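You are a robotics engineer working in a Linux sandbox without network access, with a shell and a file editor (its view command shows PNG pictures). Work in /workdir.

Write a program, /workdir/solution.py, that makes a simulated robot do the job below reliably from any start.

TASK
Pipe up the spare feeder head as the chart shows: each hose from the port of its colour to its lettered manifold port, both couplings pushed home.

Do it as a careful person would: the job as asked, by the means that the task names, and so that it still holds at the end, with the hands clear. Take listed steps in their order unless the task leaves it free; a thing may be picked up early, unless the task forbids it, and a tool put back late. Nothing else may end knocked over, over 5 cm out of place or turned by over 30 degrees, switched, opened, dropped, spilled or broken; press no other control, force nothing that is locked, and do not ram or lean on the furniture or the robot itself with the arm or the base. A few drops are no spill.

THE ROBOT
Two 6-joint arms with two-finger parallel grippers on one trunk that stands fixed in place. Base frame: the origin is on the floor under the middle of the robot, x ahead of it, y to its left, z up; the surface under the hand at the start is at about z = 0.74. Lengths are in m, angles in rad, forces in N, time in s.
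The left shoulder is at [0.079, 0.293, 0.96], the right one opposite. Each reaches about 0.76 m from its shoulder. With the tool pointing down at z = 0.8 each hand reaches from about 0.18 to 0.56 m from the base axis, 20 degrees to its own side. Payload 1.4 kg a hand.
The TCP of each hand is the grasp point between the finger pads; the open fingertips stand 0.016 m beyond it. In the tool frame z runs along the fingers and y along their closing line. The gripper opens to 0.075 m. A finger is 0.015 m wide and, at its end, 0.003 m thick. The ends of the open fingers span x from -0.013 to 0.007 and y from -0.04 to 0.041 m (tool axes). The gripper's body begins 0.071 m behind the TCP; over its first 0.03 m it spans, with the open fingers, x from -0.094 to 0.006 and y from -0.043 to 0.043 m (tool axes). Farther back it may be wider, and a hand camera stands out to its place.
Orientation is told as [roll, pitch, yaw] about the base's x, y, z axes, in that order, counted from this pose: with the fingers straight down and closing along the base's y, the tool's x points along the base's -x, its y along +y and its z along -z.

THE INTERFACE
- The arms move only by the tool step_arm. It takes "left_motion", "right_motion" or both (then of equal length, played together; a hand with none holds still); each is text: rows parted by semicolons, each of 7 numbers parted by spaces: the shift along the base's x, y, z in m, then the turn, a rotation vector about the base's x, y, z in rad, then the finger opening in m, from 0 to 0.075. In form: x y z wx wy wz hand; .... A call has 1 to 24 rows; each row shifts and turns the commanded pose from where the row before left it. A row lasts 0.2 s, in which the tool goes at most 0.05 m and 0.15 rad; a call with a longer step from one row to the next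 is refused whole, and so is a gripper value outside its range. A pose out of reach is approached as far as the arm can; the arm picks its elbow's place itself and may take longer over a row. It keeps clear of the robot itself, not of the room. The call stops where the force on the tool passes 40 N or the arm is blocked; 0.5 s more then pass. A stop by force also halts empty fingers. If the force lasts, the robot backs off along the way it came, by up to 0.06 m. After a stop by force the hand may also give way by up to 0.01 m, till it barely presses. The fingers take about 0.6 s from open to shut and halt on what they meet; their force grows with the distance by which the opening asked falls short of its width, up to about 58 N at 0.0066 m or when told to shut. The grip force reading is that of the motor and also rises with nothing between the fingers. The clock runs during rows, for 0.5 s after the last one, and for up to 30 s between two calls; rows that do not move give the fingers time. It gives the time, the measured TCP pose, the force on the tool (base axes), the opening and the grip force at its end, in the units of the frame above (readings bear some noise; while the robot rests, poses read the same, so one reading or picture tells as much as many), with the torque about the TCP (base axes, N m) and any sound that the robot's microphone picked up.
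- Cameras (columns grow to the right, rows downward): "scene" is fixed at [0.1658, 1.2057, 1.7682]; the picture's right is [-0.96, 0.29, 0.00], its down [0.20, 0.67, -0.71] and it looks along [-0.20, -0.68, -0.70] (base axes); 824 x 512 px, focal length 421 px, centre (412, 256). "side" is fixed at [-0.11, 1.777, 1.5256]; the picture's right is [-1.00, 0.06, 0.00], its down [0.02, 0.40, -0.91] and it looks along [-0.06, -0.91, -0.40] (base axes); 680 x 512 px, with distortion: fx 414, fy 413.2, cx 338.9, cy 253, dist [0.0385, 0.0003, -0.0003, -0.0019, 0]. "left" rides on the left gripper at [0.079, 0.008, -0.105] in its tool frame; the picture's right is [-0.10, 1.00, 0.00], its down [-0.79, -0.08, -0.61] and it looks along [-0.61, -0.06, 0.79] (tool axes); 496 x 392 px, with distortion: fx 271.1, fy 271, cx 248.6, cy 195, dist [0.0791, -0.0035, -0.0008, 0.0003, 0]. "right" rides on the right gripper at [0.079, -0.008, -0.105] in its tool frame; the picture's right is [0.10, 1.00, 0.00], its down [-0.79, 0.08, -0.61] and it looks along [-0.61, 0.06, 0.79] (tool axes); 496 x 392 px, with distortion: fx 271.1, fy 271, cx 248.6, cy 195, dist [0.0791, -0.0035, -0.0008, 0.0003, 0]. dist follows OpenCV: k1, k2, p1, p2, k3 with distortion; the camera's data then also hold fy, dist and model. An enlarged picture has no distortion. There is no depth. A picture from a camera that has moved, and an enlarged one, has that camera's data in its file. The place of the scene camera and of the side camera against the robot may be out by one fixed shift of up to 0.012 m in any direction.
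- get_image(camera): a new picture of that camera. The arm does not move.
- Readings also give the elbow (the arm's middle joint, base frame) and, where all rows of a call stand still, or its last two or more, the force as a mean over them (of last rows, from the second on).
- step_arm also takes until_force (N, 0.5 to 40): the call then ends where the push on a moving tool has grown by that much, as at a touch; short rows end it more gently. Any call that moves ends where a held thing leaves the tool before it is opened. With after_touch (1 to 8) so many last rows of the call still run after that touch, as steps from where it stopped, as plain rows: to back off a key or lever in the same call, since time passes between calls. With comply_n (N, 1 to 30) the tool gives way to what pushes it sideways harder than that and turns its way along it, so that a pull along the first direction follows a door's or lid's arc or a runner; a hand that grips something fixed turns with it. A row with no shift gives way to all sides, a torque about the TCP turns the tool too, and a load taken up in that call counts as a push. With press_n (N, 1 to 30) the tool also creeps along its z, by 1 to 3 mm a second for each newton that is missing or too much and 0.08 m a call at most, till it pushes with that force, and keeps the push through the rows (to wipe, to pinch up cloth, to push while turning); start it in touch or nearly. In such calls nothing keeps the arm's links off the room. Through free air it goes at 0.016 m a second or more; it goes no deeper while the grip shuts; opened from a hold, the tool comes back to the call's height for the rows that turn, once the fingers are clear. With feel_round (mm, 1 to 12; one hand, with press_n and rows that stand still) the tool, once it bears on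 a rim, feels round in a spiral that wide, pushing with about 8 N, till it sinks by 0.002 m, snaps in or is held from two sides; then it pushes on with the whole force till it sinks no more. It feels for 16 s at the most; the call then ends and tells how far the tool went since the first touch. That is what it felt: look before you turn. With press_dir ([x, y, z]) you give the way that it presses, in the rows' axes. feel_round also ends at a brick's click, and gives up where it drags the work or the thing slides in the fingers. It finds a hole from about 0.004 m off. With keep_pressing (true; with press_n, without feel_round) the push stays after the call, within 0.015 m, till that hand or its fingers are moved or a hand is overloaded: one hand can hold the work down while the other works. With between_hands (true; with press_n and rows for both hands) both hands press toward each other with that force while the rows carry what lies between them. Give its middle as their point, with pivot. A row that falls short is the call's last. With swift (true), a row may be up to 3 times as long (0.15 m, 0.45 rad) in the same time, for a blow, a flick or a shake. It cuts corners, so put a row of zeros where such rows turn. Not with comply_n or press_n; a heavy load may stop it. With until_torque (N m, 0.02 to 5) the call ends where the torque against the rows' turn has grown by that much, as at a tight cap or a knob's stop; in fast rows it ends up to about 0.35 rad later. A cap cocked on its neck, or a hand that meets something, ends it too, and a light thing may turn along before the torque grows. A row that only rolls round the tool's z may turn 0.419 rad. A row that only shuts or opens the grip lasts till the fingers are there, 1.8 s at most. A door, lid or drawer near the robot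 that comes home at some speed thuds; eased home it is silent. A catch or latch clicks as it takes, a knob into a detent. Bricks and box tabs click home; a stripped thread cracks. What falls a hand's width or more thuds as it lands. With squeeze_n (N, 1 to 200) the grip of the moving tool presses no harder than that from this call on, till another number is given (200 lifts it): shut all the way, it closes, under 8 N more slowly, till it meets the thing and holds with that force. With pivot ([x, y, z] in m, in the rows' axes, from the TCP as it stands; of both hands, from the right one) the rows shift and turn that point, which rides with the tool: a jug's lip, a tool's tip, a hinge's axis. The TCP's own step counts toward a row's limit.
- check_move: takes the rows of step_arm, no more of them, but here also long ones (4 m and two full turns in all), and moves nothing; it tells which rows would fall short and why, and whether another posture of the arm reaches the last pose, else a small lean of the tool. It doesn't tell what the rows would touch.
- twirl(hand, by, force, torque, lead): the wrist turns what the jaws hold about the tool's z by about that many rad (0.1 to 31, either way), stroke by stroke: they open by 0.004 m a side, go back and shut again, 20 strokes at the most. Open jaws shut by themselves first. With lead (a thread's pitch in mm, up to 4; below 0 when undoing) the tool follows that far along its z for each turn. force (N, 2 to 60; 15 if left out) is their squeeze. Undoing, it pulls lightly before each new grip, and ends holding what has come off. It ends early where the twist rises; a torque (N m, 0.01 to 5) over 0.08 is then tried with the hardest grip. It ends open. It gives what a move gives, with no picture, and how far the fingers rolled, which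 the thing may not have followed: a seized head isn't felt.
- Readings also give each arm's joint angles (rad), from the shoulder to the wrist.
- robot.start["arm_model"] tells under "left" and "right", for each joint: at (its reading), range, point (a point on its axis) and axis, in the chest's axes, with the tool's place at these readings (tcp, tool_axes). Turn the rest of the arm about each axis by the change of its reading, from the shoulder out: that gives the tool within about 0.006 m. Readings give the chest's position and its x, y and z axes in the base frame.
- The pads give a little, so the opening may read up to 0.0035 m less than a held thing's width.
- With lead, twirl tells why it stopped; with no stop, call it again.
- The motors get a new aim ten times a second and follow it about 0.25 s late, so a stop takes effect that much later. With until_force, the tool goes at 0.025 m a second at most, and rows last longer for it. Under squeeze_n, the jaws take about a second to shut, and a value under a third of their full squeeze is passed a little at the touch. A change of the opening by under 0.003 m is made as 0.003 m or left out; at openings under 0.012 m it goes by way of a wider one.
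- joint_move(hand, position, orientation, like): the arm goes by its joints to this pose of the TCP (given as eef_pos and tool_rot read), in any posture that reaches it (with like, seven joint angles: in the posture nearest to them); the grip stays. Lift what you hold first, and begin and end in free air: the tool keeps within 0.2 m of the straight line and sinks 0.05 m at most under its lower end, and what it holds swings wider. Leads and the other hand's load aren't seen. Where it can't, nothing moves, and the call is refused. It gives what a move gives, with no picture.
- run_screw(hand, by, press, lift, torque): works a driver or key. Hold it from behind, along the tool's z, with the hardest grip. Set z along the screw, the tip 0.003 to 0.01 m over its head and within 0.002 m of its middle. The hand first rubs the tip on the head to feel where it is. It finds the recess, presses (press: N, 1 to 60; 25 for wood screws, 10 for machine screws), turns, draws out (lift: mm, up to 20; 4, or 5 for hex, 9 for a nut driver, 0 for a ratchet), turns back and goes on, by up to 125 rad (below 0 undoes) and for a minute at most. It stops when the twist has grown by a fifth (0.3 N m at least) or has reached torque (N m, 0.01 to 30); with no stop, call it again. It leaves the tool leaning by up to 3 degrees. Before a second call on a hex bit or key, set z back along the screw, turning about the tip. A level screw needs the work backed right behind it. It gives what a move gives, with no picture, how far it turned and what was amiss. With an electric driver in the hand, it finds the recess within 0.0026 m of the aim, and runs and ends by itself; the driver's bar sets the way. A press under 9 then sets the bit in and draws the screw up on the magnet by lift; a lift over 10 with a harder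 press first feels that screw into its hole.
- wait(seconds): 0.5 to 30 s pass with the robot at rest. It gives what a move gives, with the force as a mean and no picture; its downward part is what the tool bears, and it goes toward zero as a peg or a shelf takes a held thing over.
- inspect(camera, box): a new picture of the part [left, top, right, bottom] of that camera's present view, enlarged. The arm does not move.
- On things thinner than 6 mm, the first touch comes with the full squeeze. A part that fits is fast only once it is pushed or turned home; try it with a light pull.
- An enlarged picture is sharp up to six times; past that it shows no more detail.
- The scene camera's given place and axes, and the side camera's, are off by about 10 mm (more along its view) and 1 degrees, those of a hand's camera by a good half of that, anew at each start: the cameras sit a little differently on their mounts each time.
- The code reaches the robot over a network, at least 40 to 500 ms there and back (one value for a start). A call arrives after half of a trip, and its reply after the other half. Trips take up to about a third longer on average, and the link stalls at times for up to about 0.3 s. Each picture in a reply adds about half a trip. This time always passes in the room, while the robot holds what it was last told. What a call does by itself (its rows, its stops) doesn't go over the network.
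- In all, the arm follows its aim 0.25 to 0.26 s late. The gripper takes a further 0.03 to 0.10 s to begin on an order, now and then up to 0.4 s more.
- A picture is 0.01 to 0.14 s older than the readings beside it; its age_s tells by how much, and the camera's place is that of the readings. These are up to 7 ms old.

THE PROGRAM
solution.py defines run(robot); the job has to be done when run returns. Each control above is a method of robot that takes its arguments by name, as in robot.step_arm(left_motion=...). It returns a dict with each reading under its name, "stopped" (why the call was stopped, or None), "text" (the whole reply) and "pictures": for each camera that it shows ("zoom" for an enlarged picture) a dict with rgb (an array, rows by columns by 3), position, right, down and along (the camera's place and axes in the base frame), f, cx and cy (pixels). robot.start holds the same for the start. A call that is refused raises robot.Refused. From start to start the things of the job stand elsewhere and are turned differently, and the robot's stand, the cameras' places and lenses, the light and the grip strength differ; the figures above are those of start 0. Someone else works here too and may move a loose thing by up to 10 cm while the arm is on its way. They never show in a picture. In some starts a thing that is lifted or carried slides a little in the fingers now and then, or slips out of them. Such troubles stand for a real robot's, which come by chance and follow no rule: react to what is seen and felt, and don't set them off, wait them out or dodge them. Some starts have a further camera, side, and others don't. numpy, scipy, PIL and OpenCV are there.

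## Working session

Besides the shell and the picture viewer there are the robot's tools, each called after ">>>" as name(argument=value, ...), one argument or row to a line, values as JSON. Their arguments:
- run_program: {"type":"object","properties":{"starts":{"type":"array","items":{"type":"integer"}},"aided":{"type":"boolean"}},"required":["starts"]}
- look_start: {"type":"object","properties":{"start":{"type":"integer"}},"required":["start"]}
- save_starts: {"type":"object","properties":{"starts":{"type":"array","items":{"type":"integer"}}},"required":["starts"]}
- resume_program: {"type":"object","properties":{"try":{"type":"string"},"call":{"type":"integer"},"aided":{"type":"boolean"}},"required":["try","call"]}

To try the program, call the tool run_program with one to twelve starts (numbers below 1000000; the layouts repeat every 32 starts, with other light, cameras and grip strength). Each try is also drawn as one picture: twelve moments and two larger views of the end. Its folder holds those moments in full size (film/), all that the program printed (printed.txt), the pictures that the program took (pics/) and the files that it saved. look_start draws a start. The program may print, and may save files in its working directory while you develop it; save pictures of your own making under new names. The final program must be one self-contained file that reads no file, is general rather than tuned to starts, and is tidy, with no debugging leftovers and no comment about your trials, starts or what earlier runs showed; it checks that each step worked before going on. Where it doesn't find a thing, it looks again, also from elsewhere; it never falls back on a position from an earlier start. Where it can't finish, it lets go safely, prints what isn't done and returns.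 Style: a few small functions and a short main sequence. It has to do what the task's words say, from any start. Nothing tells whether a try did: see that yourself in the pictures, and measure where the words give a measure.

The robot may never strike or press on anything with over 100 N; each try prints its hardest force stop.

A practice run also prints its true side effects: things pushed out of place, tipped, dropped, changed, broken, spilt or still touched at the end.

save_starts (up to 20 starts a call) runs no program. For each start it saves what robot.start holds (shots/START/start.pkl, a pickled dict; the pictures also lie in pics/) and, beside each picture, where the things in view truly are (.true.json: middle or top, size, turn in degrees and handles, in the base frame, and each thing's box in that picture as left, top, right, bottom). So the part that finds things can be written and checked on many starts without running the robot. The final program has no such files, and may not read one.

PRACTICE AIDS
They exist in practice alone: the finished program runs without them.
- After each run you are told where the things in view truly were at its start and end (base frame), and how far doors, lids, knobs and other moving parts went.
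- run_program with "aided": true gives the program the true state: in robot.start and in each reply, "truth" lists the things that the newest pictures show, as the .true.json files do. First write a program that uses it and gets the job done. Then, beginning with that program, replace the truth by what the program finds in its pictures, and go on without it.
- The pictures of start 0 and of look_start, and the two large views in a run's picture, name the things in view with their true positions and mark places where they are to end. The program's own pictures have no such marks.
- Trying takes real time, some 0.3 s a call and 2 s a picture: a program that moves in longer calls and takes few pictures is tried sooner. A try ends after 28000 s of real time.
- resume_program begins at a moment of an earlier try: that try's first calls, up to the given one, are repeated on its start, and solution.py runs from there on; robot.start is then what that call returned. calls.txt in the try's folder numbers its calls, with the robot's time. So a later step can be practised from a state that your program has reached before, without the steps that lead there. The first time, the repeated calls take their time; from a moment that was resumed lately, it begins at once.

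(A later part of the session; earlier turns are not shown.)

```bash
cd /workdir && cat src/p6_job.py
```

```text
# ---------------------------------------------------------------- handling a hose

STIFFNESS = np.array([300, 300, 300, 14, 14, 14])
FLEX = 0.00027


def give(arm, force, point):
    """The shift and turn of the aim that makes the soft joints press with this force at this point."""
    pose, pivots, axes = arm.chain(arm.joints)
    torques = (np.cross(point - pivots, force) * axes).sum(axis=1)
    return change(pose, arm.chain(arm.joints + torques / STIFFNESS)[0])


def push_home(arm, port, hold, force=0, most=30):
    """Push the held coupling, whose tip is at the port or in it, ever harder until it snaps in; then ease off."""
    def tip():
        return place(arm.pose @ np.linalg.inv(hold), AHEAD * STEM)

    def go(*aims):
        nonlocal aim
        rows = [row for old, new in zip((aim, *aims), aims) for row in rows_for(new - old, 0.012)]
        aim = aims[-1] if arm.play(rows) else change(start, arm.read)

    inward, start, aim = np.r_[port[:3, 0], 0, 0, 0], arm.read, np.zeros(6)
    first = depth = seen_from(port, tip())[0]
    lead, trim, snapped = 0.0, np.zeros(6), False
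    for _ in range(22):
        lead = max(lead, depth + 0.002 - first)
        trim[2] += 0.00025 * np.clip(arm.force[2], -4, 4)
        steady, peak = (lead * inward + trim + give(arm, push * inward[:3], tip()) for push in (min(force, 15), force))
        go(*([peak, peak + 0.001 * inward, peak + 0.002 * inward, steady] if force > 15 else [steady]))
        before, depth = depth, seen_from(port, tip())[0] - FLEX * min(force, 15)
        snapped = "snap" in str(arm.reply.get("heard"))
        dbg('push', force, 'tip', (seen_from(port, tip()) * 1000).round(1), 'depth %.1f' % (depth * 1000), arm.force, arm.reply['stopped'], snapped, tru())
        if snapped or force >= most or (force > 8 and depth < 0.001) or (force > 11 and depth < 0.003):
            break
        force += (depth - before < 0.0015) * (3 if force < 15 else 4)
    go((depth - first) * inward)
    dbg('eased', arm.force, tru())
    return snapped


def grip(arm, squeeze):
    """Shut the fingers; the width of what they hold."""
    arm.set_grip(0.0, squeeze_n=squeeze)
    return arm.width


def holds(arm):
    return arm.grip == 0 and arm.width > 0.002


def let_go(arm):
    arm.set_grip(max(arm.width + 0.016, 0.024))
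    arm.move(shifted(arm.pose, UP * 0.07), pace=0.025)


def feel_down(arm, tool):
    """Lower the open fingers from just over this pose till they touch; False if something keeps them well above it."""
    for _ in range(2):
        arm.play([np.r_[UP * -0.002, 0, 0, 0]] * 10, until_force=5)
        dbg('down', (change(tool, arm.pose) * [1000, 1000, 1000, 57, 57, 57]).round(1), arm.force, bool(arm.reply['stopped']))
        if change(tool, arm.pose)[2] < 0.004 + 0.009 * abs(tool[2, 1]):
            break
    # The lower finger of a leaning hand rises as it shuts, and the hand has to follow it down.
    if abs(tool[2, 1]) > 0.1:
        arm.play([np.r_[UP * -0.009 * abs(tool[2, 1]), 0, 0, 0]])
    return change(tool, arm.pose)[2] < 0.012


def pick(grasp):
    """Go down to the bench and take hold; False if the fingers find nothing or something else."""
    arm, tool = grasp.arm, grasp.tool
    squeeze, least, most = (200, 0.013, 0.019) if grasp.site.behind < BODY else (40, 0.002, 0.009)
    if (arm.travel(shifted(tool, UP * 0.1), shifted(tool, UP * 0.03)) and arm.move(shifted(tool, UP * 0.01), pace=0.01)
            and feel_down(arm, tool) and least < grip(arm, squeeze) < most):
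        return True
    dbg('bad width', arm.width, arm.reply['stopped'])
    let_go(arm)
    return False


def carry_hose(grasp, coupling, spread, *then):
    """Lift a loose hose till all of it hangs free, bring it down toward this pose of its coupling, and go on through others."""
    arm, start, stops = grasp.arm, grasp.arm.pose, descent(grasp, coupling, spread)
    height = max(0.56 - 0.8 * grasp.site.behind, 0.37)
    ascent = [aloft(arm, start[:3, 3], part * height, start[:3, :3]) for part in (0.3, 0.5, 0.75, 1)]
    over = aloft(arm, stops[0][:3, 3], height, stops[0][:3, :3])
    return (arm.move(shifted(start, UP * 0.04), *arm.route(*ascent, over), pace=0.03)
            and arm.move(*arm.route(*stops), *then, pace=0.025))


def carry_end(bench, arm, goal):
    """Carry the loose end of a plugged hose over the others to this pose of the tool."""
    rise = 0.06 if seen_from(bench.head, arm.pose[:3, 3])[0] < -0.03 else 0.13
    return arm.move(shifted(arm.pose, UP * rise), *arm.route(shifted(goal, UP * 0.03 - AHEAD * 0.015)), goal, pace=0.02)


def hold_in_picture(shot):
    """The tool's pose in the held coupling's frame; None if the coupling doesn't sit fit for plugging."""
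    guesses = [shot.tool @ np.linalg.inv(frame(HOLD[:3, 3] + UP * rise, about(LEFT, pitch) @ HOLD[:3, :3]))
               @ frame(axes=about(AHEAD, roll))
               for rise, pitch in ((-0.002, 0), (0.003, 0), (-0.005, -12)) for roll in (0, -9, 9, -18, 18)]
    coupling, fit = max((fit_edges(shot, guess, HELD_EDGES, [3, 0.7, 2, 3, 4, 1]) for guess in guesses), key=lambda f: f[1])
    hold = np.linalg.inv(coupling) @ shot.tool
    hold = frame(axes=turn(-AHEAD * change(HOLD, hold)[3])) @ hold
    x, _, z, _, pitch, _ = change(HOLD, hold)
    dbg('sight', 'fit %.2f' % fit, 'hold', (change(HOLD, np.linalg.inv(coupling) @ shot.tool) * [1000, 1000, 1000, 57, 57, 57]).round(1))
    return hold if fit > 0.5 and -0.01 < x < 0.007 and z < 0.007 and -0.3 < pitch < 0.16 else None


def before(port, gap, hold=HOLD, rise=0.0):
    """The tool's pose when the held coupling's shoulder is this far from the port."""
    return port @ frame([-gap, 0, rise]) @ hold


def insert(arm, port):
    """Line the held coupling up with the port in front of it and push it home."""
    hold = HOLD
    for rise in (0.001, 0.0025, -0.0005, 0.001, 0.004, -0.002):
        if not arm.move(before(port, 0.046, hold), pace=0.008) or arm.width < 0.012:
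            return False
        shot = arm.zoom(place(port, -AHEAD * 0.05), 66)
        hold = hold_in_picture(shot)
        if hold is None:
            return False
        seen, fit = fit_edges(shot, port, PORT_EDGES, [0, 2, 2, 0, 0, 0])
        aim = seen if fit > 0.6 else port
        arm.move(before(aim, STEM + 0.008, hold, rise), pace=0.008)
        arm.move(before(aim, STEM + 0.003, hold, rise), pace=0.003)
        dbg('at', 'ring %.2f' % fit, (change(port, seen)[:3] * 1000).round(1), (seen_from(aim, place(arm.pose @ np.linalg.inv(hold), AHEAD * STEM)) * 1000).round(1), tip_truth(port))
        if push_home(arm, aim, hold):
            return True
        arm.move(before(port, 0.06, hold), pace=0.008)
    return False


def take_plugged(arm, port):
    """Take hold of the coupling in this port; False if there is none."""
    tool = before(port, 0.004)
    arm.grip = 0.032
    arm.travel(shifted(tool, UP * 0.07), shifted(tool, UP * 0.02))
    arm.move(tool, pace=0.008)
    dbg('regrip', tip_truth(port), arm.reply['stopped'])
    return grip(arm, 200) > 0.012


# ---------------------------------------------------------------- the job

class Job:
    """The hoses are piped from the middle outward, so that each loose end comes to lie clear of the plugged hoses."""
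    # Places to look at, in the head's frame.
    SURVEY = [(0.14, -0.37), (-0.06, -0.37), (-0.11, -0.16), (-0.11, 0.08), (0.16, 0), (0.14, 0.34), (-0.04, 0.36)]

    def __init__(self, arms):
        self.arms, self.plugger = arms, arms[0]
        self.pairs, self.expected, self.failed, self.tried = {}, {}, [], []

    def prepare(self):
        """Calibrate on the head, look over the bench, and read the chart and the ports' colours."""
        calibration = Calibration(self.arms)
        for arm in self.arms:
            calibration.sight_fingertips(self.use(arm))
            if arm is self.plugger:
                calibration.find_head(arm)
            calibration.sight_ports(arm)
        self.head, self.bench = calibration.head, Bench(calibration.head)
        self.ports = self.head @ frame(np.outer(PORT_Y, LEFT))
        self.places = place(self.head, [(x, y, -PORT_HEIGHT) for x, y in self.SURVEY])
        for point in self.places:
            self.overlook(point)
        lettered, coloured = read_chart(self.use(self.plugger), self.head), calibration.coloured_ports()
        middles = {colour: PORT_Y[[lettered[colour], coloured[colour]]].mean() for colour in lettered}
        centre = min(middles.values(), key=abs)
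        order = sorted(middles, key=lambda colour: (middles[colour] < centre, abs(middles[colour] - centre)))
        self.pairs = {colour: sorted((lettered[colour], coloured[colour])) for colour in order}

    def use(self, arm):
        """Get the other arm out of this one's way."""
        self.arms[arm is self.arms[0]].park()
        return arm

    def overlook(self, point):
        far = seen_from(self.head, point)[1] < -0.27 and np.linalg.norm((point - self.plugger.points[0])[:2]) > 0.57
        arm = self.use(self.arms[int(far)])
        yaw = 0.6 * heading(point - arm.points[0])
        poses = np.array([view_of(point, distance, yaw, tilt) for tilt in (0, 8, 16, 24, 32) for distance in (0.36, 0.32, 0.28)])
        arm.grip = min(arm.grip, 0.024)
        arm.travel(poses[arm.reaches(poses).argmax()])
        self.bench.see(arm.look())

    def grasp_in_view(self, colour, sides, anchored):
        bulk = self.bench.POINTS[self.bench.strands(colour) > 0.5]
        sites = [site for end in self.bench.ends(colour) for site in sites_of(end, curl(end, bulk))
                 if site.behind < NEAR_END or not anchored]
        grasp = best_grasp(self.bench, self.arms, sites, sides, self.failed)
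        if not anchored and (grasp is None or grasp.cost > 2.3):
            sites += [site for end in self.bench.stretches(colour) for site in sites_of(end, curl(end, bulk))
                      if site.behind > NEAR_END]
            grasp = best_grasp(self.bench, self.arms, sites, sides, self.failed)
        return grasp

    def find(self, colour, sides, anchored):
        """The best grasp on what is loose of this hose: looks where it should be, then elsewhere."""
        point = self.expected.pop(colour) if colour in self.expected else self.bench.where(colour)
        others = sorted(self.places, key=lambda other: np.linalg.norm(other - point))
        for point in [point, *others[:2 if anchored else None]]:
            self.overlook(point)
            grasp = self.grasp_in_view(colour, sides, anchored)
            dbg('find', colour, sides, self.bench.shot.arm.side, point, desc(grasp), tru(colour))
            if grasp:
                return grasp
        return None

    def take(self, colour, grasp, sides):
        """Look at the site from just over it, choose the grasp anew from there, and take hold."""
        arm, site = self.use(grasp.arm), grasp.site
        arm.grip = radius_and_opening(site)[1]
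        arm.travel(frame(site.pose[:3, 3], grasp.tool[:3, :3]) @ frame([0, 0, -0.12]))
        self.bench.see(arm.look())
        if site.behind < BODY:
            poses = [grip_site(end.coupling, site.side).pose for end in self.bench.ends(colour, 4.0)]
            poses = [pose for pose in poses if np.linalg.norm(change(pose, site.pose) * [1, 1, 1, 0, 0, 0.03]) < 0.03]
        else:
            poses = self.bench.hose_near(colour, site.pose)
        grasp = best_grasp(self.bench, [arm], [site._replace(pose=pose) for pose in poses[:1]], sides)
        dbg('close', desc(grasp))
        if grasp is None or not pick(grasp):
            self.failed.append(site.pose[:3, 3])
            return None
        dbg('picked', arm.width, tru(colour))
        self.bench.forget(colour)
        self.failed = []
        return grasp

    def plug(self, index):
        if not insert(self.plugger, self.ports[index]):
            return False
        let_go(self.plugger)
        self.bench.plugged.add(index)
        return True

    def release(self, colour, grasp, arrived):
        """Let go of a hose; if it is still held after a move that was stopped, first put it back."""
        arm = grasp.arm
        if holds(arm) and not arrived:
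            arm.travel(shifted(grasp.tool, UP * 0.005))
        dbg('set down', arrived, arm.width, str(arm.reply['stopped'])[:100], tru(colour))
        self.expected[colour] = np.r_[arm.pose[:2, 3], BENCH]
        let_go(arm)

    def transfer(self, colour, grasp, sides):
        """Lay the held hose where an end of one of these sides can be taken for plugging."""
        spot, wanted = spot_for_hose(self.bench, grasp, self.plugger, sides, self.tried)
        self.tried.append(spot[:3, 3])
        arrived = holds(grasp.arm) and carry_hose(grasp, spot, 0.5, shifted(spot @ hold_of(grasp), UP * 0.005))
        self.release(colour, grasp, arrived)
        if arrived:
            self.expected[colour] = place(wanted, -AHEAD * 0.04)

    def landings(self, colour):
        """The landings for the ends that are good to begin with; the right end (1) goes to the right port."""
        options = {side: landing(self.bench, self.ports[index], side, self.tried)
                   for side, index in zip((-1, 1), self.pairs[colour])}
        least = min(cost for cost, _, _ in options.values())
        dbg('landings', {side: (round(float(o[0]), 2), float(o[1])) for side, o in options.items()})
        return {side: option for side, option in options.items() if option[0] < least + 0.1 + 0.02 * len(self.tried)}

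    def first_end(self, colour):
        """Plug in one end of a loose hose, or lay the hose where that can be done. False if it isn't to be had."""
        landings = self.landings(colour)
        grasp = self.find(colour, list(landings), False)
        if grasp is None:
            return False
        grasp = self.take(colour, grasp, list(landings))
        if grasp and grasp.plugs:
            index, (_, spread, spot) = self.pairs[colour][int(grasp.site.side > 0)], landings[grasp.site.side]
            self.tried.append(spot[:3, 3])
            dbg('spread', spread, spot[:2, 3])
            if carry_hose(grasp, self.ports[index], spread, before(self.ports[index], 0.06)) and self.plug(index):
                self.expected[colour] = place(spot, -AHEAD * 0.03)
                return True
        if grasp:
            self.transfer(colour, grasp, list(landings))
        return True

    def second_end(self, colour, first, second):
        """Plug in the loose end of a hose, or lay it where that can be done. False if it isn't to be had."""
        grasp = self.find(colour, [-1, 1], True)
        if grasp is None:
            return False
        self.expected[colour] = grasp.site.pose[:3, 3]
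        grasp = self.take(colour, grasp, [-1, 1])
        if grasp is None or grasp.plugs and carry_end(self.bench, grasp.arm, before(self.ports[second], 0.06)) and self.plug(second):
            return True
        spot = spot_for_end(self.bench, grasp, self.plugger, self.ports[first], np.sign(first - second), self.tried)
        self.tried.append(spot[:3, 3])
        goal = grasp.arm.nearest(shifted(spot @ hold_of(grasp), UP * 0.005))
        self.release(colour, grasp, holds(grasp.arm) and carry_end(self.bench, grasp.arm, goal))
        return True

    def start_over(self, colour, first, second):
        """Draw the plugged end out again, and lay the hose down afresh."""
        arm, port = self.use(self.plugger), self.ports[first]
        site = grip_site(port @ frame([-0.06, 0, HALF_WIDTH - PORT_HEIGHT]), np.sign(first - second))
        if take_plugged(arm, port):
            arm.move(before(port, 0.06), pace=0.004)
        dbg('unplugged', arm.width, arm.reply.get('heard'), arm.reply['stopped'])
        self.bench.plugged.discard(first)
        self.bench.forget(colour)
        self.transfer(colour, Grasp(0, arm, site, site.pose @ tool_on(HALF_WIDTH), False), list(self.landings(colour)))

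    def connect(self, colour):
        """Go on with a hose until both its ends are in, it can't be had, or the attempts are used up."""
        self.failed, self.tried, relaid = [], [], 0
        for _ in range(14):
            first, second = sorted(self.pairs[colour], key=lambda index: index not in self.bench.plugged)
            if second in self.bench.plugged:
                return
            if first not in self.bench.plugged:
                relaid = 0
                if not self.first_end(colour):
                    return
            elif relaid < 5 and self.second_end(colour, first, second):
                relaid += 1
            else:
                self.start_over(colour, first, second)

    def secure(self):
        """Push every coupling once more, as work on the other hoses may have drawn it out."""
        arm = self.use(self.plugger)
        for index in sorted(self.bench.plugged):
            if take_plugged(arm, self.ports[index]):
                push_home(arm, self.ports[index], HOLD, 24, 24)
            else:
                self.bench.plugged.discard(index)
            let_go(arm)
            dbg('secured', index, index in self.bench.plugged, tip_truth(self.ports[index]))

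    def undone(self):
        """The colours of the hoses that aren't in at both ends."""
        return [colour for colour in [*HUES, "white"] if colour not in self.pairs or set(self.pairs[colour]) - self.bench.plugged]


def withdraw(arm):
    """Lower and let go of anything that is still held, and move the hand clear."""
    if holds(arm):
        arm.play([np.r_[UP * -0.01, 0, 0, 0]] * int((arm.pose[2, 3] - BENCH) / 0.01), until_force=10)
        let_go(arm)
    arm.park()


def run(robot):
    job = Job([Arm(robot, "left"), Arm(robot, "right")])
    _LAST['job'] = job
    try:
        job.prepare()
        for _ in range(3):
            for colour in job.pairs:
                job.connect(colour)
            job.secure()
            if not job.undone():
                break
    except (Failure, robot.Refused) as trouble:
        print("Stopped:", trouble)
    for arm in job.arms:
        withdraw(arm)
    print("Not done: the hoses " + ", ".join(job.undone()) if job.undone() else "All five hoses are piped up.")
```

```bash
cd /workdir && cat src/p1_core.py src/p2_head.py
```

```text
"""Pipe up the feeder head: five hoses, each from its coloured port to its lettered port."""
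from collections import namedtuple
from copy import copy

import cv2
import numpy as np
from scipy.ndimage import gaussian_filter1d, map_coordinates
from scipy.optimize import least_squares
from scipy.spatial.transform import Rotation

BENCH = 0.74
AHEAD, LEFT, UP = np.eye(3)
FINGERS_DOWN = np.diag([-1.0, 1.0, -1.0])


class Failure(Exception):
    """The job can't go on."""


# ---------------------------------------------------------------- geometry (of single poses or arrays of them)

def turn(vector):
    vector = np.asarray(vector, float)
    return Rotation.from_rotvec(vector.reshape(-1, 3)).as_matrix().reshape(*vector.shape, 3)


def about(axis, degrees):
    return turn(np.radians(degrees)[..., None] * axis)


def unit(vector):
    return vector / np.linalg.norm(vector, axis=-1, keepdims=True)


def frame(point=np.zeros(3), axes=np.eye(3)):
    pose = np.zeros(np.broadcast_shapes(np.shape(point)[:-1], axes.shape[:-2]) + (4, 4))
    pose[..., :3, :3], pose[..., :3, 3], pose[..., 3, 3] = axes, point, 1
    return pose


def place(pose, points):
    points = np.asarray(points)
    return points @ np.swapaxes(pose[..., :3, :3], -1, -2) + (pose[..., None, :3, 3] if pose.ndim > 2 else pose[:3, 3])


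def seen_from(pose, points):
    return place(np.linalg.inv(pose), points)


def nudge(six):
    """The pose for a shift and a rotation vector."""
    return frame(six[:3], turn(six[3:6]))


def change(start, end):
    """The shift and the rotation vector, in base axes, from one pose to another."""
    spin = end[..., :3, :3] @ np.swapaxes(start[..., :3, :3], -1, -2)
    vector = Rotation.from_matrix(spin.reshape(-1, 3, 3)).as_rotvec().reshape(spin.shape[:-1])
    return np.concatenate([end[..., :3, 3] - start[..., :3, 3], vector], axis=-1)


def rows_for(six, pace):
    count = int(max(np.linalg.norm(six[:3]) / pace, np.linalg.norm(six[3:]) / 0.14)) + 1
    return [six / count] * count


def shifted(pose, by):
    return frame(by) @ pose


def heading(vector):
    return np.degrees(np.arctan2(vector[..., 1], vector[..., 0]))


def hand_axes(yaw, tilt):
    """Fingers down, leant forward by tilt, then turned about the vertical by yaw (degrees)."""
    return about(UP, yaw) @ about(-LEFT, tilt) @ FINGERS_DOWN


def combinations(*values):
    """Every combination of these values, one in each row."""
    return np.reshape(np.meshgrid(*values, indexing="ij"), (len(values), -1)).T


def grid(us, vs):
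    """Points (u, v, 0), with u along the rows and v along the columns."""
    return combinations(us, vs, [0]).reshape(len(us), len(vs), 3)


# ---------------------------------------------------------------- arms and cameras

WIDE = 0.075
CAMERA = np.array([0.079, 0, -0.105])
SAFE_HEIGHT = 0.89


class Arm:
    """One arm. Poses are true ones: the calibrated joint offsets are applied to the readings."""
    JOINTS = [0, 1, 3, 4, 5, 6]

    def __init__(self, robot, side):
        self.robot, self.side, self.sign = robot, side, 1 if side == "left" else -1
        model, chest = robot.start["arm_model"][side], np.array(robot.start["chest position"])
        self.rest, limits, points, axes = (
            np.array(model[key])[self.JOINTS] for key in ("at", "range", "point", "axis"))
        self.points, self.axes = points + chest, unit(axes)
        self.low, self.high = np.maximum(limits[:, 0] + 0.06, [-9, -9, 0.5, -9, -9, -9]), limits[:, 1] - 0.06
        self.tool = frame(chest + model["tcp"], Rotation.from_matrix(np.transpose(model["tool_axes"])).as_matrix())
        self.offsets, self.mount, self.play_angle = np.zeros(6), np.zeros(6), 0.0
        self.grip, self.tint, self.shot = WIDE, None, None
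        self.take(robot.start)

    def take(self, reply):
        self.reply = reply
        self.joints = np.array(reply[self.side + "_joint angles"])[self.JOINTS]
        self.read = frame(reply[self.side + "_eef_pos"],
                          Rotation.from_euler("xyz", reply[self.side + "_tool_rot"]).as_matrix() @ FINGERS_DOWN)
        self.width = reply[self.side + "_width"]
        self.force = np.array(reply[self.side + "_force"])

    def chain(self, joints):
        """The tool's pose, and a point on each joint's axis with that axis."""
        spins = turn(self.axes * (joints - self.rest)[..., None])
        links = frame(self.points - (spins @ self.points[..., None])[..., 0], spins)
        for i in range(1, 6):
            links[..., i, :, :] = links[..., i - 1, :, :] @ links[..., i, :, :]
        points, axes = ((links[..., :3, :3] @ rest[..., None])[..., 0] for rest in (self.points, self.axes))
        return links[..., 5, :, :] @ self.tool, points + links[..., :3, 3], axes

    def correction(self, joints):
        """What takes a pose as read at these joint angles to the true one."""
        read, points, axes = self.chain(joints)
        weight = np.cross(place(read, [-0.035, 0, -0.13]) - points[4], -UP) @ axes[4]
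        slack = np.eye(6)[4] * self.play_angle * np.tanh(weight / 0.004)
        return self.chain(joints + self.offsets + slack)[0] @ np.linalg.inv(read)

    @property
    def pose(self):
        return self.correction(self.joints) @ self.read

    def solve(self, poses, lever=0.2):
        """The joint readings that come nearest to these poses, and whether they reach them."""
        joints = np.zeros(poses.shape[:-2] + (6,)) + [0, 0.6, 1.5, 0.8, 1.57, 0]
        joints[..., 0] = np.radians(heading(poses[..., :3, 3] - self.points[0])) * self.axes[0, 2]
        weights = np.repeat([1, lever], 3)
        for _ in range(25):
            now, points, axes = self.chain(joints + self.offsets)
            miss = change(now, poses) * weights
            slopes = np.concatenate([np.cross(axes, now[..., None, :3, 3] - points), axes], axis=-1) * weights
            pull = (slopes @ miss[..., None])[..., 0]
            free = np.where(pull > 0, joints < self.high, joints > self.low)[..., None]
            normal = slopes * free @ np.swapaxes(slopes * free, -1, -2) + 3e-4 * np.eye(6)
            step = np.linalg.solve(normal, pull[..., None] * free)[..., 0]
            step /= np.maximum(1, np.abs(step).max(axis=-1, keepdims=True) / 0.5)
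            joints = np.clip(joints + step, self.low, self.high)
        return joints, np.linalg.norm(miss, axis=-1) < 0.0005

    def reaches(self, poses):
        return self.solve(poses)[1]

    def nearest(self, pose):
        """This pose, or the nearest that the arm can take."""
        return self.chain(self.solve(pose, lever=0.05)[0] + self.offsets)[0]

    def play(self, rows, **options):
        """Run rows of a shift and a turn each. False if they were stopped."""
        for first in range(0, len(rows), 24):
            text = ";".join(" ".join("%.5f" % v for v in (*row, self.grip)) for row in rows[first:first + 24])
            self.take(self.robot.step_arm(**{self.side + "_motion": text}, **options))
            if self.reply["stopped"]:
                return False
        return True

    def move(self, *poses, pace=0.045):
        """Go through these poses in straight lines, at pace metres a row, and ease into the last."""
        rows, last = [], self.read
        for pose, joints in zip(poses, self.solve(np.array(poses))[0]):
            goal = np.linalg.inv(self.correction(joints)) @ pose
            rows += rows_for(change(last, goal), pace)
            last = goal
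        return self.play(rows[:-1] + [rows[-1] * part for part in (0.55, 0.27, 0.12, 0.06, 0)])

    def route(self, *stops):
        """Poses that lead the joints evenly through these stops, or as near to them as they can come."""
        path = np.vstack([self.joints, self.solve(np.array(stops), lever=0.05)[0]])
        legs = [np.linspace(a, b, int(np.abs(b - a).max() / 0.27) + 2)[1:] for a, b in zip(path, path[1:])]
        return list(self.chain(np.vstack(legs) + self.offsets)[0])

    def travel(self, pose, *then):
        """Go to this pose by way of the free air over the bench, then through the others."""
        ends = [shifted(end, UP * max(0, SAFE_HEIGHT - end[2, 3])) for end in (self.pose, pose)]
        near = np.linalg.norm(change(*ends)[:2]) < 0.04 and np.linalg.norm(change(*ends)[3:]) < 0.35
        return self.move(*self.route(*([] if near else ends), pose), *then)

    def set_grip(self, width, **options):
        self.grip = width
        self.play([np.zeros(6)] * 2, **options)

    def park(self):
        home = frame([0.22, 0.48 * self.sign, 1.0], hand_axes(40 * self.sign, 6))
        if np.linalg.norm(change(self.pose, home)[:3]) > 0.03:
            self.travel(home)

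    def look(self, box=None):
        if box is not None:
            return Shot(self, self.robot.inspect(camera=self.side, box=box)["pictures"]["zoom"])
        self.shot = Shot(self, self.robot.get_image(camera=self.side)["pictures"][self.side])
        return self.shot

    def zoom(self, point, half):
        """An enlarged picture round this point, half pixels to each side."""
        spot = self.shot.pixels(place(self.shot.tool, seen_from(self.pose, point)))
        half = np.array([half, 0.8 * half])
        spot = np.clip(spot, half, self.shot.rgb.shape[1::-1] - half)
        return self.look([int(v) for v in (*spot - half, *spot + half)])


class Shot:
    """A picture of a hand camera."""

    def __init__(self, arm, picture):
        self.arm, self.joints, self.tool_read, self.width = arm, arm.joints, arm.read, arm.width
        self.rgb = picture["rgb"].astype(np.float32)
        self.focal = np.array([picture["f"], picture.get("fy", picture["f"])])
        self.centre = np.array([picture["cx"], picture["cy"]])
        self.dist = np.array(picture.get("dist", np.zeros(5)), float)
        axes = np.transpose([picture["right"], picture["down"], picture["along"]])
        self.read = frame(picture["position"], Rotation.from_matrix(axes).as_matrix())
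        self.update()

    def update(self):
        correction = self.arm.correction(self.joints)
        self.pose, self.tool = correction @ self.read @ nudge(self.arm.mount), correction @ self.tool_read
        self.eye = self.pose[:3, 3]

    def pixels(self, points, pose=None):
        local = seen_from(self.pose if pose is None else pose, points)
        depth = np.maximum(local[..., 2], 1e-3)
        x, y = local[..., 0] / depth, local[..., 1] / depth
        k1, k2, p1, p2, k3 = self.dist
        r2 = np.minimum(x * x + y * y, 4)
        gain = 1 + r2 * (k1 + r2 * (k2 + r2 * k3))
        return np.stack([x * gain + 2 * p1 * x * y + p2 * (r2 + 2 * x * x),
                         y * gain + 2 * p2 * x * y + p1 * (r2 + 2 * y * y)], -1) * self.focal + self.centre

    def on_level(self, pixels, height):
        """Where the rays of these pixels meet a level plane."""
        flat = (np.reshape(pixels, (-1, 1, 2)) - self.centre) / self.focal
        flat = cv2.undistortPoints(flat, np.eye(3), self.dist).reshape(-1, 2)
        rays = np.c_[flat, np.ones(len(flat))] @ self.pose[:3, :3].T
        return self.eye + rays * (height - self.eye[2]) / rays[:, 2:]

    def sample(self, points, image=None):
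        """The image's values where a grid of points shows; zero outside it."""
        return cv2.remap(self.rgb if image is None else image, np.float32(self.pixels(points)), None, cv2.INTER_LINEAR)


def view_of(target, distance, yaw, tilt, roll=0):
    """A pose from which the target shows in the open part of the picture, clear of the fingers."""
    axes = hand_axes(yaw, tilt) @ about(UP, roll)
    return frame(target - axes @ (np.array([-0.33, 0, 0.94]) * distance + CAMERA), axes)


# ---------------------------------------------------------------- colours

# Hue in degrees and saturation of each colour, after dividing by the bench's own colour.
HUES = {"red": (0, 1.1), "yellow": (43, 0.72), "green": (136, 0.52), "blue": (-133, 0.7)}


def light_and_chroma(image):
    light = image.mean(axis=-1) + 0.03
    red, green, blue = np.moveaxis(image, -1, 0) / light
    return light, (2 * red - green - blue) / 6 ** 0.5 + 1j * (green - blue) / 2 ** 0.5


def share(colour, image, ground=1.0):
    """How much of this colour each pixel holds, from 0 to 1. In the image the bench is (1, 1, 1)."""
    light, chroma = light_and_chroma(image)
    if colour == "white":
        return np.float32(np.clip((light / ground - 1.1) / 0.35, 0, 1) * np.clip((0.3 - abs(chroma)) / 0.12, 0, 1))
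    hue, full = HUES[colour]
    chroma = chroma * np.exp(-1j * np.radians(hue))
    return np.float32(np.clip(1.4 * (chroma.real - 1.8 * abs(chroma.imag)) / full - 0.1, 0, 1))


def bench_colour(shot):
    """The colour of the bare bench in this picture: its known tint, as bright as it shows here."""
    pixels = shot.rgb[:len(shot.rgb) // 2:3, ::3].reshape(-1, 3) / shot.arm.tint
    light = pixels.mean(axis=1)
    plain = np.linalg.norm(pixels - light[:, None], axis=1) < 0.055 * light
    return np.float32(shot.arm.tint * np.median(light[plain] if plain.mean() > 0.05 else light))


# ---------------------------------------------------------------- the head, and calibration on it

# The head's frame has its origin in the middle manifold port, x into the ports and y to the left.
PORT_Y = np.array([185, 140, 90, 45, 0, -45, -90, -140, -185, -230]) / 1000
PORT_HEIGHT = 0.040
MANIFOLD = [2, 3, 4, 5, 6]
COLOURED = [0, 1, 7, 8, 9]
FACE_STEP = 0.0005


def ports(head):
    return place(head, np.outer(PORT_Y, LEFT))


def disc(radius):
    """A round kernel with a soft edge; the radius is in pixels."""
    span = np.arange(-15, 16)
    return np.clip(radius + 0.5 - np.hypot(*np.meshgrid(span, span)), 0, 1).astype(np.float32)


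def holes(shot, head, ys, zs):
    """Pixels of the dark, round holes that show in this part of the head's face."""
    light = shot.sample(place(head, grid(zs, ys)[..., ::-1])).max(axis=2)
    core, rim = disc(0.0046 / FACE_STEP), disc(0.007 / FACE_STEP)
    match = cv2.filter2D(light, -1, (rim - core) / (rim - core).sum() - core / core.sum())
    soft = cv2.GaussianBlur(light, (0, 0), 1.5)
    peaks = (match == cv2.dilate(match, np.ones((21, 21)))) & (match > 4)
    circle = about(UP, np.arange(0, 360, 15))[:, :2, 0].T / FACE_STEP
    found = []
    for row, col in np.argwhere(peaks[20:-20, 20:-20]) + 20:
        inner, outer = (soft[tuple(np.rint(circle * radius + [[row], [col]]).astype(int))] for radius in (0.002, 0.009))
        if outer.min() > 1.45 * inner.max() + 4 and outer.max() < 1.6 * outer.min():
            fine = [(a - c) / (2 * (a - 2 * b + c)) * FACE_STEP
                    for a, b, c in (match[row - 1:row + 2, col], match[row, col - 1:col + 2])]
            found.append(shot.pixels(place(head, [0, ys[col] + fine[1], zs[row] + fine[0]])))
    return found


def ring_colours(shot, spots, radius):
    """The colour on a circle round each of these points of the head's face."""
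    return np.median(shot.sample(spots[:, None] + radius * about(AHEAD, np.arange(0, 360, 15)) @ UP), axis=1)


def match_row(shot, pixels):
    """Match holes to the row of ports: a score, the head's pose, and the pixel of each port that shows."""
    spots = shot.on_level(pixels, BENCH + PORT_HEIGHT)
    ring, beyond = ring_colours(shot, spots, 0.013), ring_colours(shot, spots, 0.0175)
    ringed = np.linalg.norm(ring - beyond, axis=1) > 0.12 * np.linalg.norm(beyond, axis=1)
    unlike = np.isin(np.arange(len(PORT_Y)), MANIFOLD)[:, None] == ringed
    spots = spots[:, 0] + 1j * spots[:, 1]
    one, other, left, right = np.int32(combinations(*[range(len(spots))] * 2, *[range(len(PORT_Y))] * 2)).T
    along = (spots[one] - spots[other]) / np.maximum(PORT_Y[left] - PORT_Y[right], 1e-9)
    middle = spots[one] - along * PORT_Y[left]
    gaps = abs((middle[:, None] + along[:, None] * PORT_Y)[..., None] - spots) + unlike
    scores = np.exp(-(gaps.min(axis=2) / 0.005) ** 2).sum(axis=1) * (abs(abs(along) - 1) < 0.12) * (along.imag > 0.8)
    best = scores.argmax()
    head = frame([middle[best].real, middle[best].imag, BENCH + PORT_HEIGHT], turn(UP * np.angle(along[best] / 1j)))
    return scores[best], head, {i: pixels[gap.argmin()] for i, gap in enumerate(gaps[best]) if gap.min() < 0.007}


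def search_head(shot):
    """Look for the row of ports anywhere in a picture whose camera may be well askew."""
    pixels, matches, askew = [], [(0, None, {})], copy(shot)
    for ahead in (0.14, 0.18, 0.22, 0.27, 0.33):
        wall = frame([shot.eye[0] + ahead, shot.eye[1], BENCH + PORT_HEIGHT])
        for pixel in holes(shot, wall, np.arange(-0.36, 0.36, FACE_STEP), np.arange(-0.09, 0.08, FACE_STEP)):
            if all(np.linalg.norm(pixel - other) > 8 for other in pixels):
                pixels.append(pixel)
    for error in combinations(range(-12, 13, 4), range(-12, 13, 4), [0]) if pixels else []:
        askew.pose = frame(shot.eye, turn(np.radians(error)) @ shot.pose[:3, :3])
        matches.append(match_row(askew, np.array(pixels)))
    _, head, seen = max(matches, key=lambda match: match[0])
    return (head, seen) if len(seen) >= 5 and 0 < len(set(seen) & set(MANIFOLD)) < len(seen) else (None, {})


def ports_near(shot, head, within):
    """The pixel of each port that shows within this distance of where it is expected."""
    span = np.arange(-within - 0.011, within + 0.011, FACE_STEP)
    found = {index: holes(shot, head, span + y, span) for index, y in enumerate(PORT_Y)}
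    return {index: pixels[0] for index, pixels in found.items() if len(pixels) == 1}


# The corners of the open fingertips that stand out farthest in the hand's picture, in tool axes.
TIP_CORNERS = np.array([[0.0065, -0.0391, 0.0148], [0.0065, 0.0391, 0.0148]])


def fingertip_pixels(opened, shut):
    """The two open fingertips, from two pictures of the same place; None if they don't stand out."""
    ratio = np.divide(*(cv2.GaussianBlur(shot.rgb.max(axis=2) + 1, (0, 0), 0.8) for shot in (opened, shut)))
    ratio /= np.median(ratio)
    cover = np.clip((0.95 - ratio) / (0.95 - np.percentile(ratio, 3)), 0, 1)
    _, labels, sizes, _ = cv2.connectedComponentsWithStats(
        cv2.morphologyEx(np.uint8(cover > 0.45), cv2.MORPH_OPEN, np.ones((3, 3))))
    tips = []
    for label in 1 + np.argsort(sizes[1:, cv2.CC_STAT_AREA])[-2:]:
        rows, cols = np.nonzero(labels == label)
        top = max(rows.min(), 3)
        col = cols[rows < top + 4].mean()
        tips.append([col, top + 2.5 - cover[top - 3:top + 3, int(col):int(col) + 2].mean(axis=1).sum()])
    tips, expected = np.array(sorted(tips)), opened.pixels(place(opened.tool_read, TIP_CORNERS), opened.read)
    return tips if len(tips) == 2 and np.abs(tips - expected).max() < 0.2 * opened.focal[0] else None


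def whitening(shot, points):
    """Weighs the misses of these points' pixels, given that each joint has a little play."""
    _, pivots, axes = shot.arm.chain(shot.joints)
    base = shot.pixels(points)
    slopes = np.array([(shot.pixels(points - 1e-4 * np.cross(axis, points - pivot)) - base).ravel() / 1e-4
                       for pivot, axis in zip(pivots, axes)])
    slopes *= np.radians([0.1, 0.1, 0.1, 0.15, 0.2, 0.15])[:, None]
    return np.linalg.inv(np.linalg.cholesky(slopes.T @ slopes + np.eye(base.size) * (0.001 * shot.focal[0]) ** 2))


class Calibration:
    """Fits the head's pose, and each arm's joint offsets and camera mount, to what was seen."""
    SPREAD = np.r_[np.radians([1, 1, 1, 2.5, 2.5, 2.5]), 0.005, 0.005, 0.009, np.radians([0.5, 0.5, 0.5, 0.3])]
    # Views of the ports: y along the head, distance, yaw, tilt, roll.
    VIEWS = {"left": [(0.08, 0.22, 0, 35, 0), (0, 0.28, 0, 35, 45), (-0.1, 0.28, -25, 35, -50), (-0.15, 0.22, 0, 33, 0),
                      (0.1, 0.26, -35, 20, 0), (0, 0.3, 0, 25, 0), (0.1, 0.25, 0, 30, -40), (-0.1, 0.25, -30, 30, 20)],
             "right": [(-0.12, 0.24, 0, 33, 0), (-0.12, 0.29, 10, 25, 0), (-0.14, 0.27, 10, 35, 45),
                       (-0.14, 0.27, 10, 35, -45), (-0.17, 0.24, 40, 25, 0), (-0.06, 0.26, 25, 35, 0),
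                       (-0.17, 0.22, 0, 25, 0), (-0.1, 0.28, 30, 30, 30)]}

    def __init__(self, arms):
        self.arms, self.head = arms, None
        self.sightings, self.tips = [], []

    def misfit(self, values):
        self.head = frame(values[:3], turn(UP * values[3]))
        errors = values[4:].reshape(len(self.arms), -1)
        for arm, error in zip(self.arms, errors):
            arm.offsets, arm.mount, arm.play_angle = error[:6], error[6:12], error[12]
        misses = [(errors / self.SPREAD).ravel(), [(values[2] - BENCH - PORT_HEIGHT) / 0.0004]]
        for shot, indices, pixels, weight in self.sightings:
            shot.update()
            misses.append(weight @ (shot.pixels(ports(self.head)[indices]) - pixels).ravel())
        for shot, pixels in self.tips:
            miss = shot.pixels(place(shot.tool_read, TIP_CORNERS), shot.read @ nudge(shot.arm.mount)) - pixels
            misses.append(miss.ravel() / shot.focal[0] / 0.001)
        return np.concatenate(misses)

    def fit(self):
        start = np.r_[self.head[:3, 3], change(frame(), self.head)[5],
                      np.ravel([np.r_[arm.offsets, arm.mount, arm.play_angle] for arm in self.arms])]
        self.misfit(least_squares(self.misfit, start, x_scale=0.01, max_nfev=12).x)

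    def add(self, shot, seen):
        """Take in the ports seen in a picture, but for those that don't fit. False if too few do."""
        while len(seen) >= 4:
            indices, pixels = list(seen), np.array(list(seen.values()))
            self.sightings.append((shot, indices, pixels, whitening(shot, ports(self.head)[indices])))
            self.fit()
            misses = np.linalg.norm(shot.pixels(ports(self.head)[indices]) - pixels, axis=1)
            dbg('sighting', shot.arm.side, indices, misses.max().round(1))
            if misses.max() < 5:
                return True
            self.sightings.pop()
            del seen[indices[misses.argmax()]]
        self.fit()
        return False

    def sight_fingertips(self, arm):
        """Find the fingertips in the hand's picture, and the bench's tint behind them."""
        for y in (0.09, 0.0, 0.18):
            arm.grip = WIDE
            arm.travel(frame([0.30, y + 0.06 * arm.sign, 0.87], FINGERS_DOWN))
            opened = arm.look([115, 50, 385, 215])
            arm.set_grip(0.0)
            tips = fingertip_pixels(opened, arm.look([115, 50, 385, 215]))
            if tips is not None:
                self.tips.append((opened, tips))
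                colour = np.median(opened.rgb.reshape(-1, 3), axis=0)
                arm.tint = colour / colour.mean()
                return
        raise Failure("the %s camera doesn't show the fingertips" % arm.side)

    def find_head(self, arm):
        for y, tilt in ((0.19, 25), (0.05, 25), (0.33, 25), (0.15, 40), (-0.1, 30)):
            arm.travel(frame([0.32, y, 0.95], hand_axes(0, tilt)))
            shot = arm.look()
            self.head, seen = search_head(shot)
            if seen and self.add(shot, seen):
                return
        raise Failure("the feeder head wasn't found")

    def sight_ports(self, arm):
        good = 0
        for y, *view in self.VIEWS[arm.side]:
            arm.travel(view_of(place(self.head, LEFT * y), *view))
            shot = arm.look()
            good += self.add(shot, ports_near(shot, self.head, 0.015) if good > 1 else search_head(shot)[1])
            if good == 5:
                break
        if good < 3:
            raise Failure("the %s camera doesn't show the ports" % arm.side)

    def coloured_ports(self):
        """The port of each colour."""
        rings = {index: [] for index in COLOURED}
        for shot, indices, *_ in self.sightings:
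            for index, ring in zip(indices, ring_colours(shot, ports(self.head)[indices], 0.012) / bench_colour(shot)):
                rings.get(index, []).append(ring)
        rings = np.array([np.median(ring or [np.ones(3)], axis=0) for ring in rings.values()])
        found = {colour: COLOURED[share(colour, rings).argmax()] for colour in HUES if share(colour, rings).max() > 0.3}
        rest = set(COLOURED) - set(found.values())
        if len(rest) > 1:
            raise Failure("the ports' colours can't be told apart")
        return {**found, "white": rest.pop()}


def chart_rows(shot, head):
    """The colours of the chart's bars from row A down to row E; None if they don't all show."""
    sheet = head @ frame([0.33, 0, 0.09], about(LEFT, -55) @ FINGERS_DOWN)
    image = shot.sample(place(sheet, grid(np.arange(-0.2, 0.2, 0.001), np.arange(0.3, -0.3, -0.001)))) / bench_colour(shot)
    light, chroma = light_and_chroma(image)
    paper = cv2.morphologyEx(np.uint8((light > 1.3) & (abs(chroma) < 0.3)), cv2.MORPH_CLOSE, np.ones((30, 1)))
    starts = {}
    for colour in HUES:
        bars = cv2.morphologyEx(np.uint8(share(colour, image) * paper > 0.4), cv2.MORPH_OPEN, np.ones((3, 25)))
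        count, labels, sizes, _ = cv2.connectedComponentsWithStats(bars)
        if count < 2:
            return None
        rows, cols = np.nonzero(labels == 1 + sizes[1:, cv2.CC_STAT_AREA].argmax())
        starts[colour] = np.array([rows[cols < cols.min() + 5].mean(), cols.min()])
    order = sorted(starts, key=lambda colour: starts[colour][0])
    steps = np.diff([starts[colour][0] for colour in order])
    row, col = np.int32(2 * starts[order[0]] - starts[order[1]])
    letter_above = np.mean(light[row - 8:row + 8, col - 22:col - 6] < 0.9) > 0.5
    order.insert(steps.argmax() + 1 if steps.max() > 1.5 * steps.min() else 0 if letter_above else 4, "white")
    dbg('chart', starts, letter_above)
    return order if np.ptp([col for _, col in starts.values()]) < 0.8 * steps.sum() else None


def read_chart(arm, head):
    """The manifold port of each colour."""
    for yaw, tilt in ((0, 42), (-15, 42), (15, 50)):
        arm.travel(view_of(place(head, [0.3, 0, 0.03]), 0.47, yaw, tilt))
        order = chart_rows(arm.look(), head)
        if order:
            return dict(zip(order, MANIFOLD))
    raise Failure("the chart can't be read")
```

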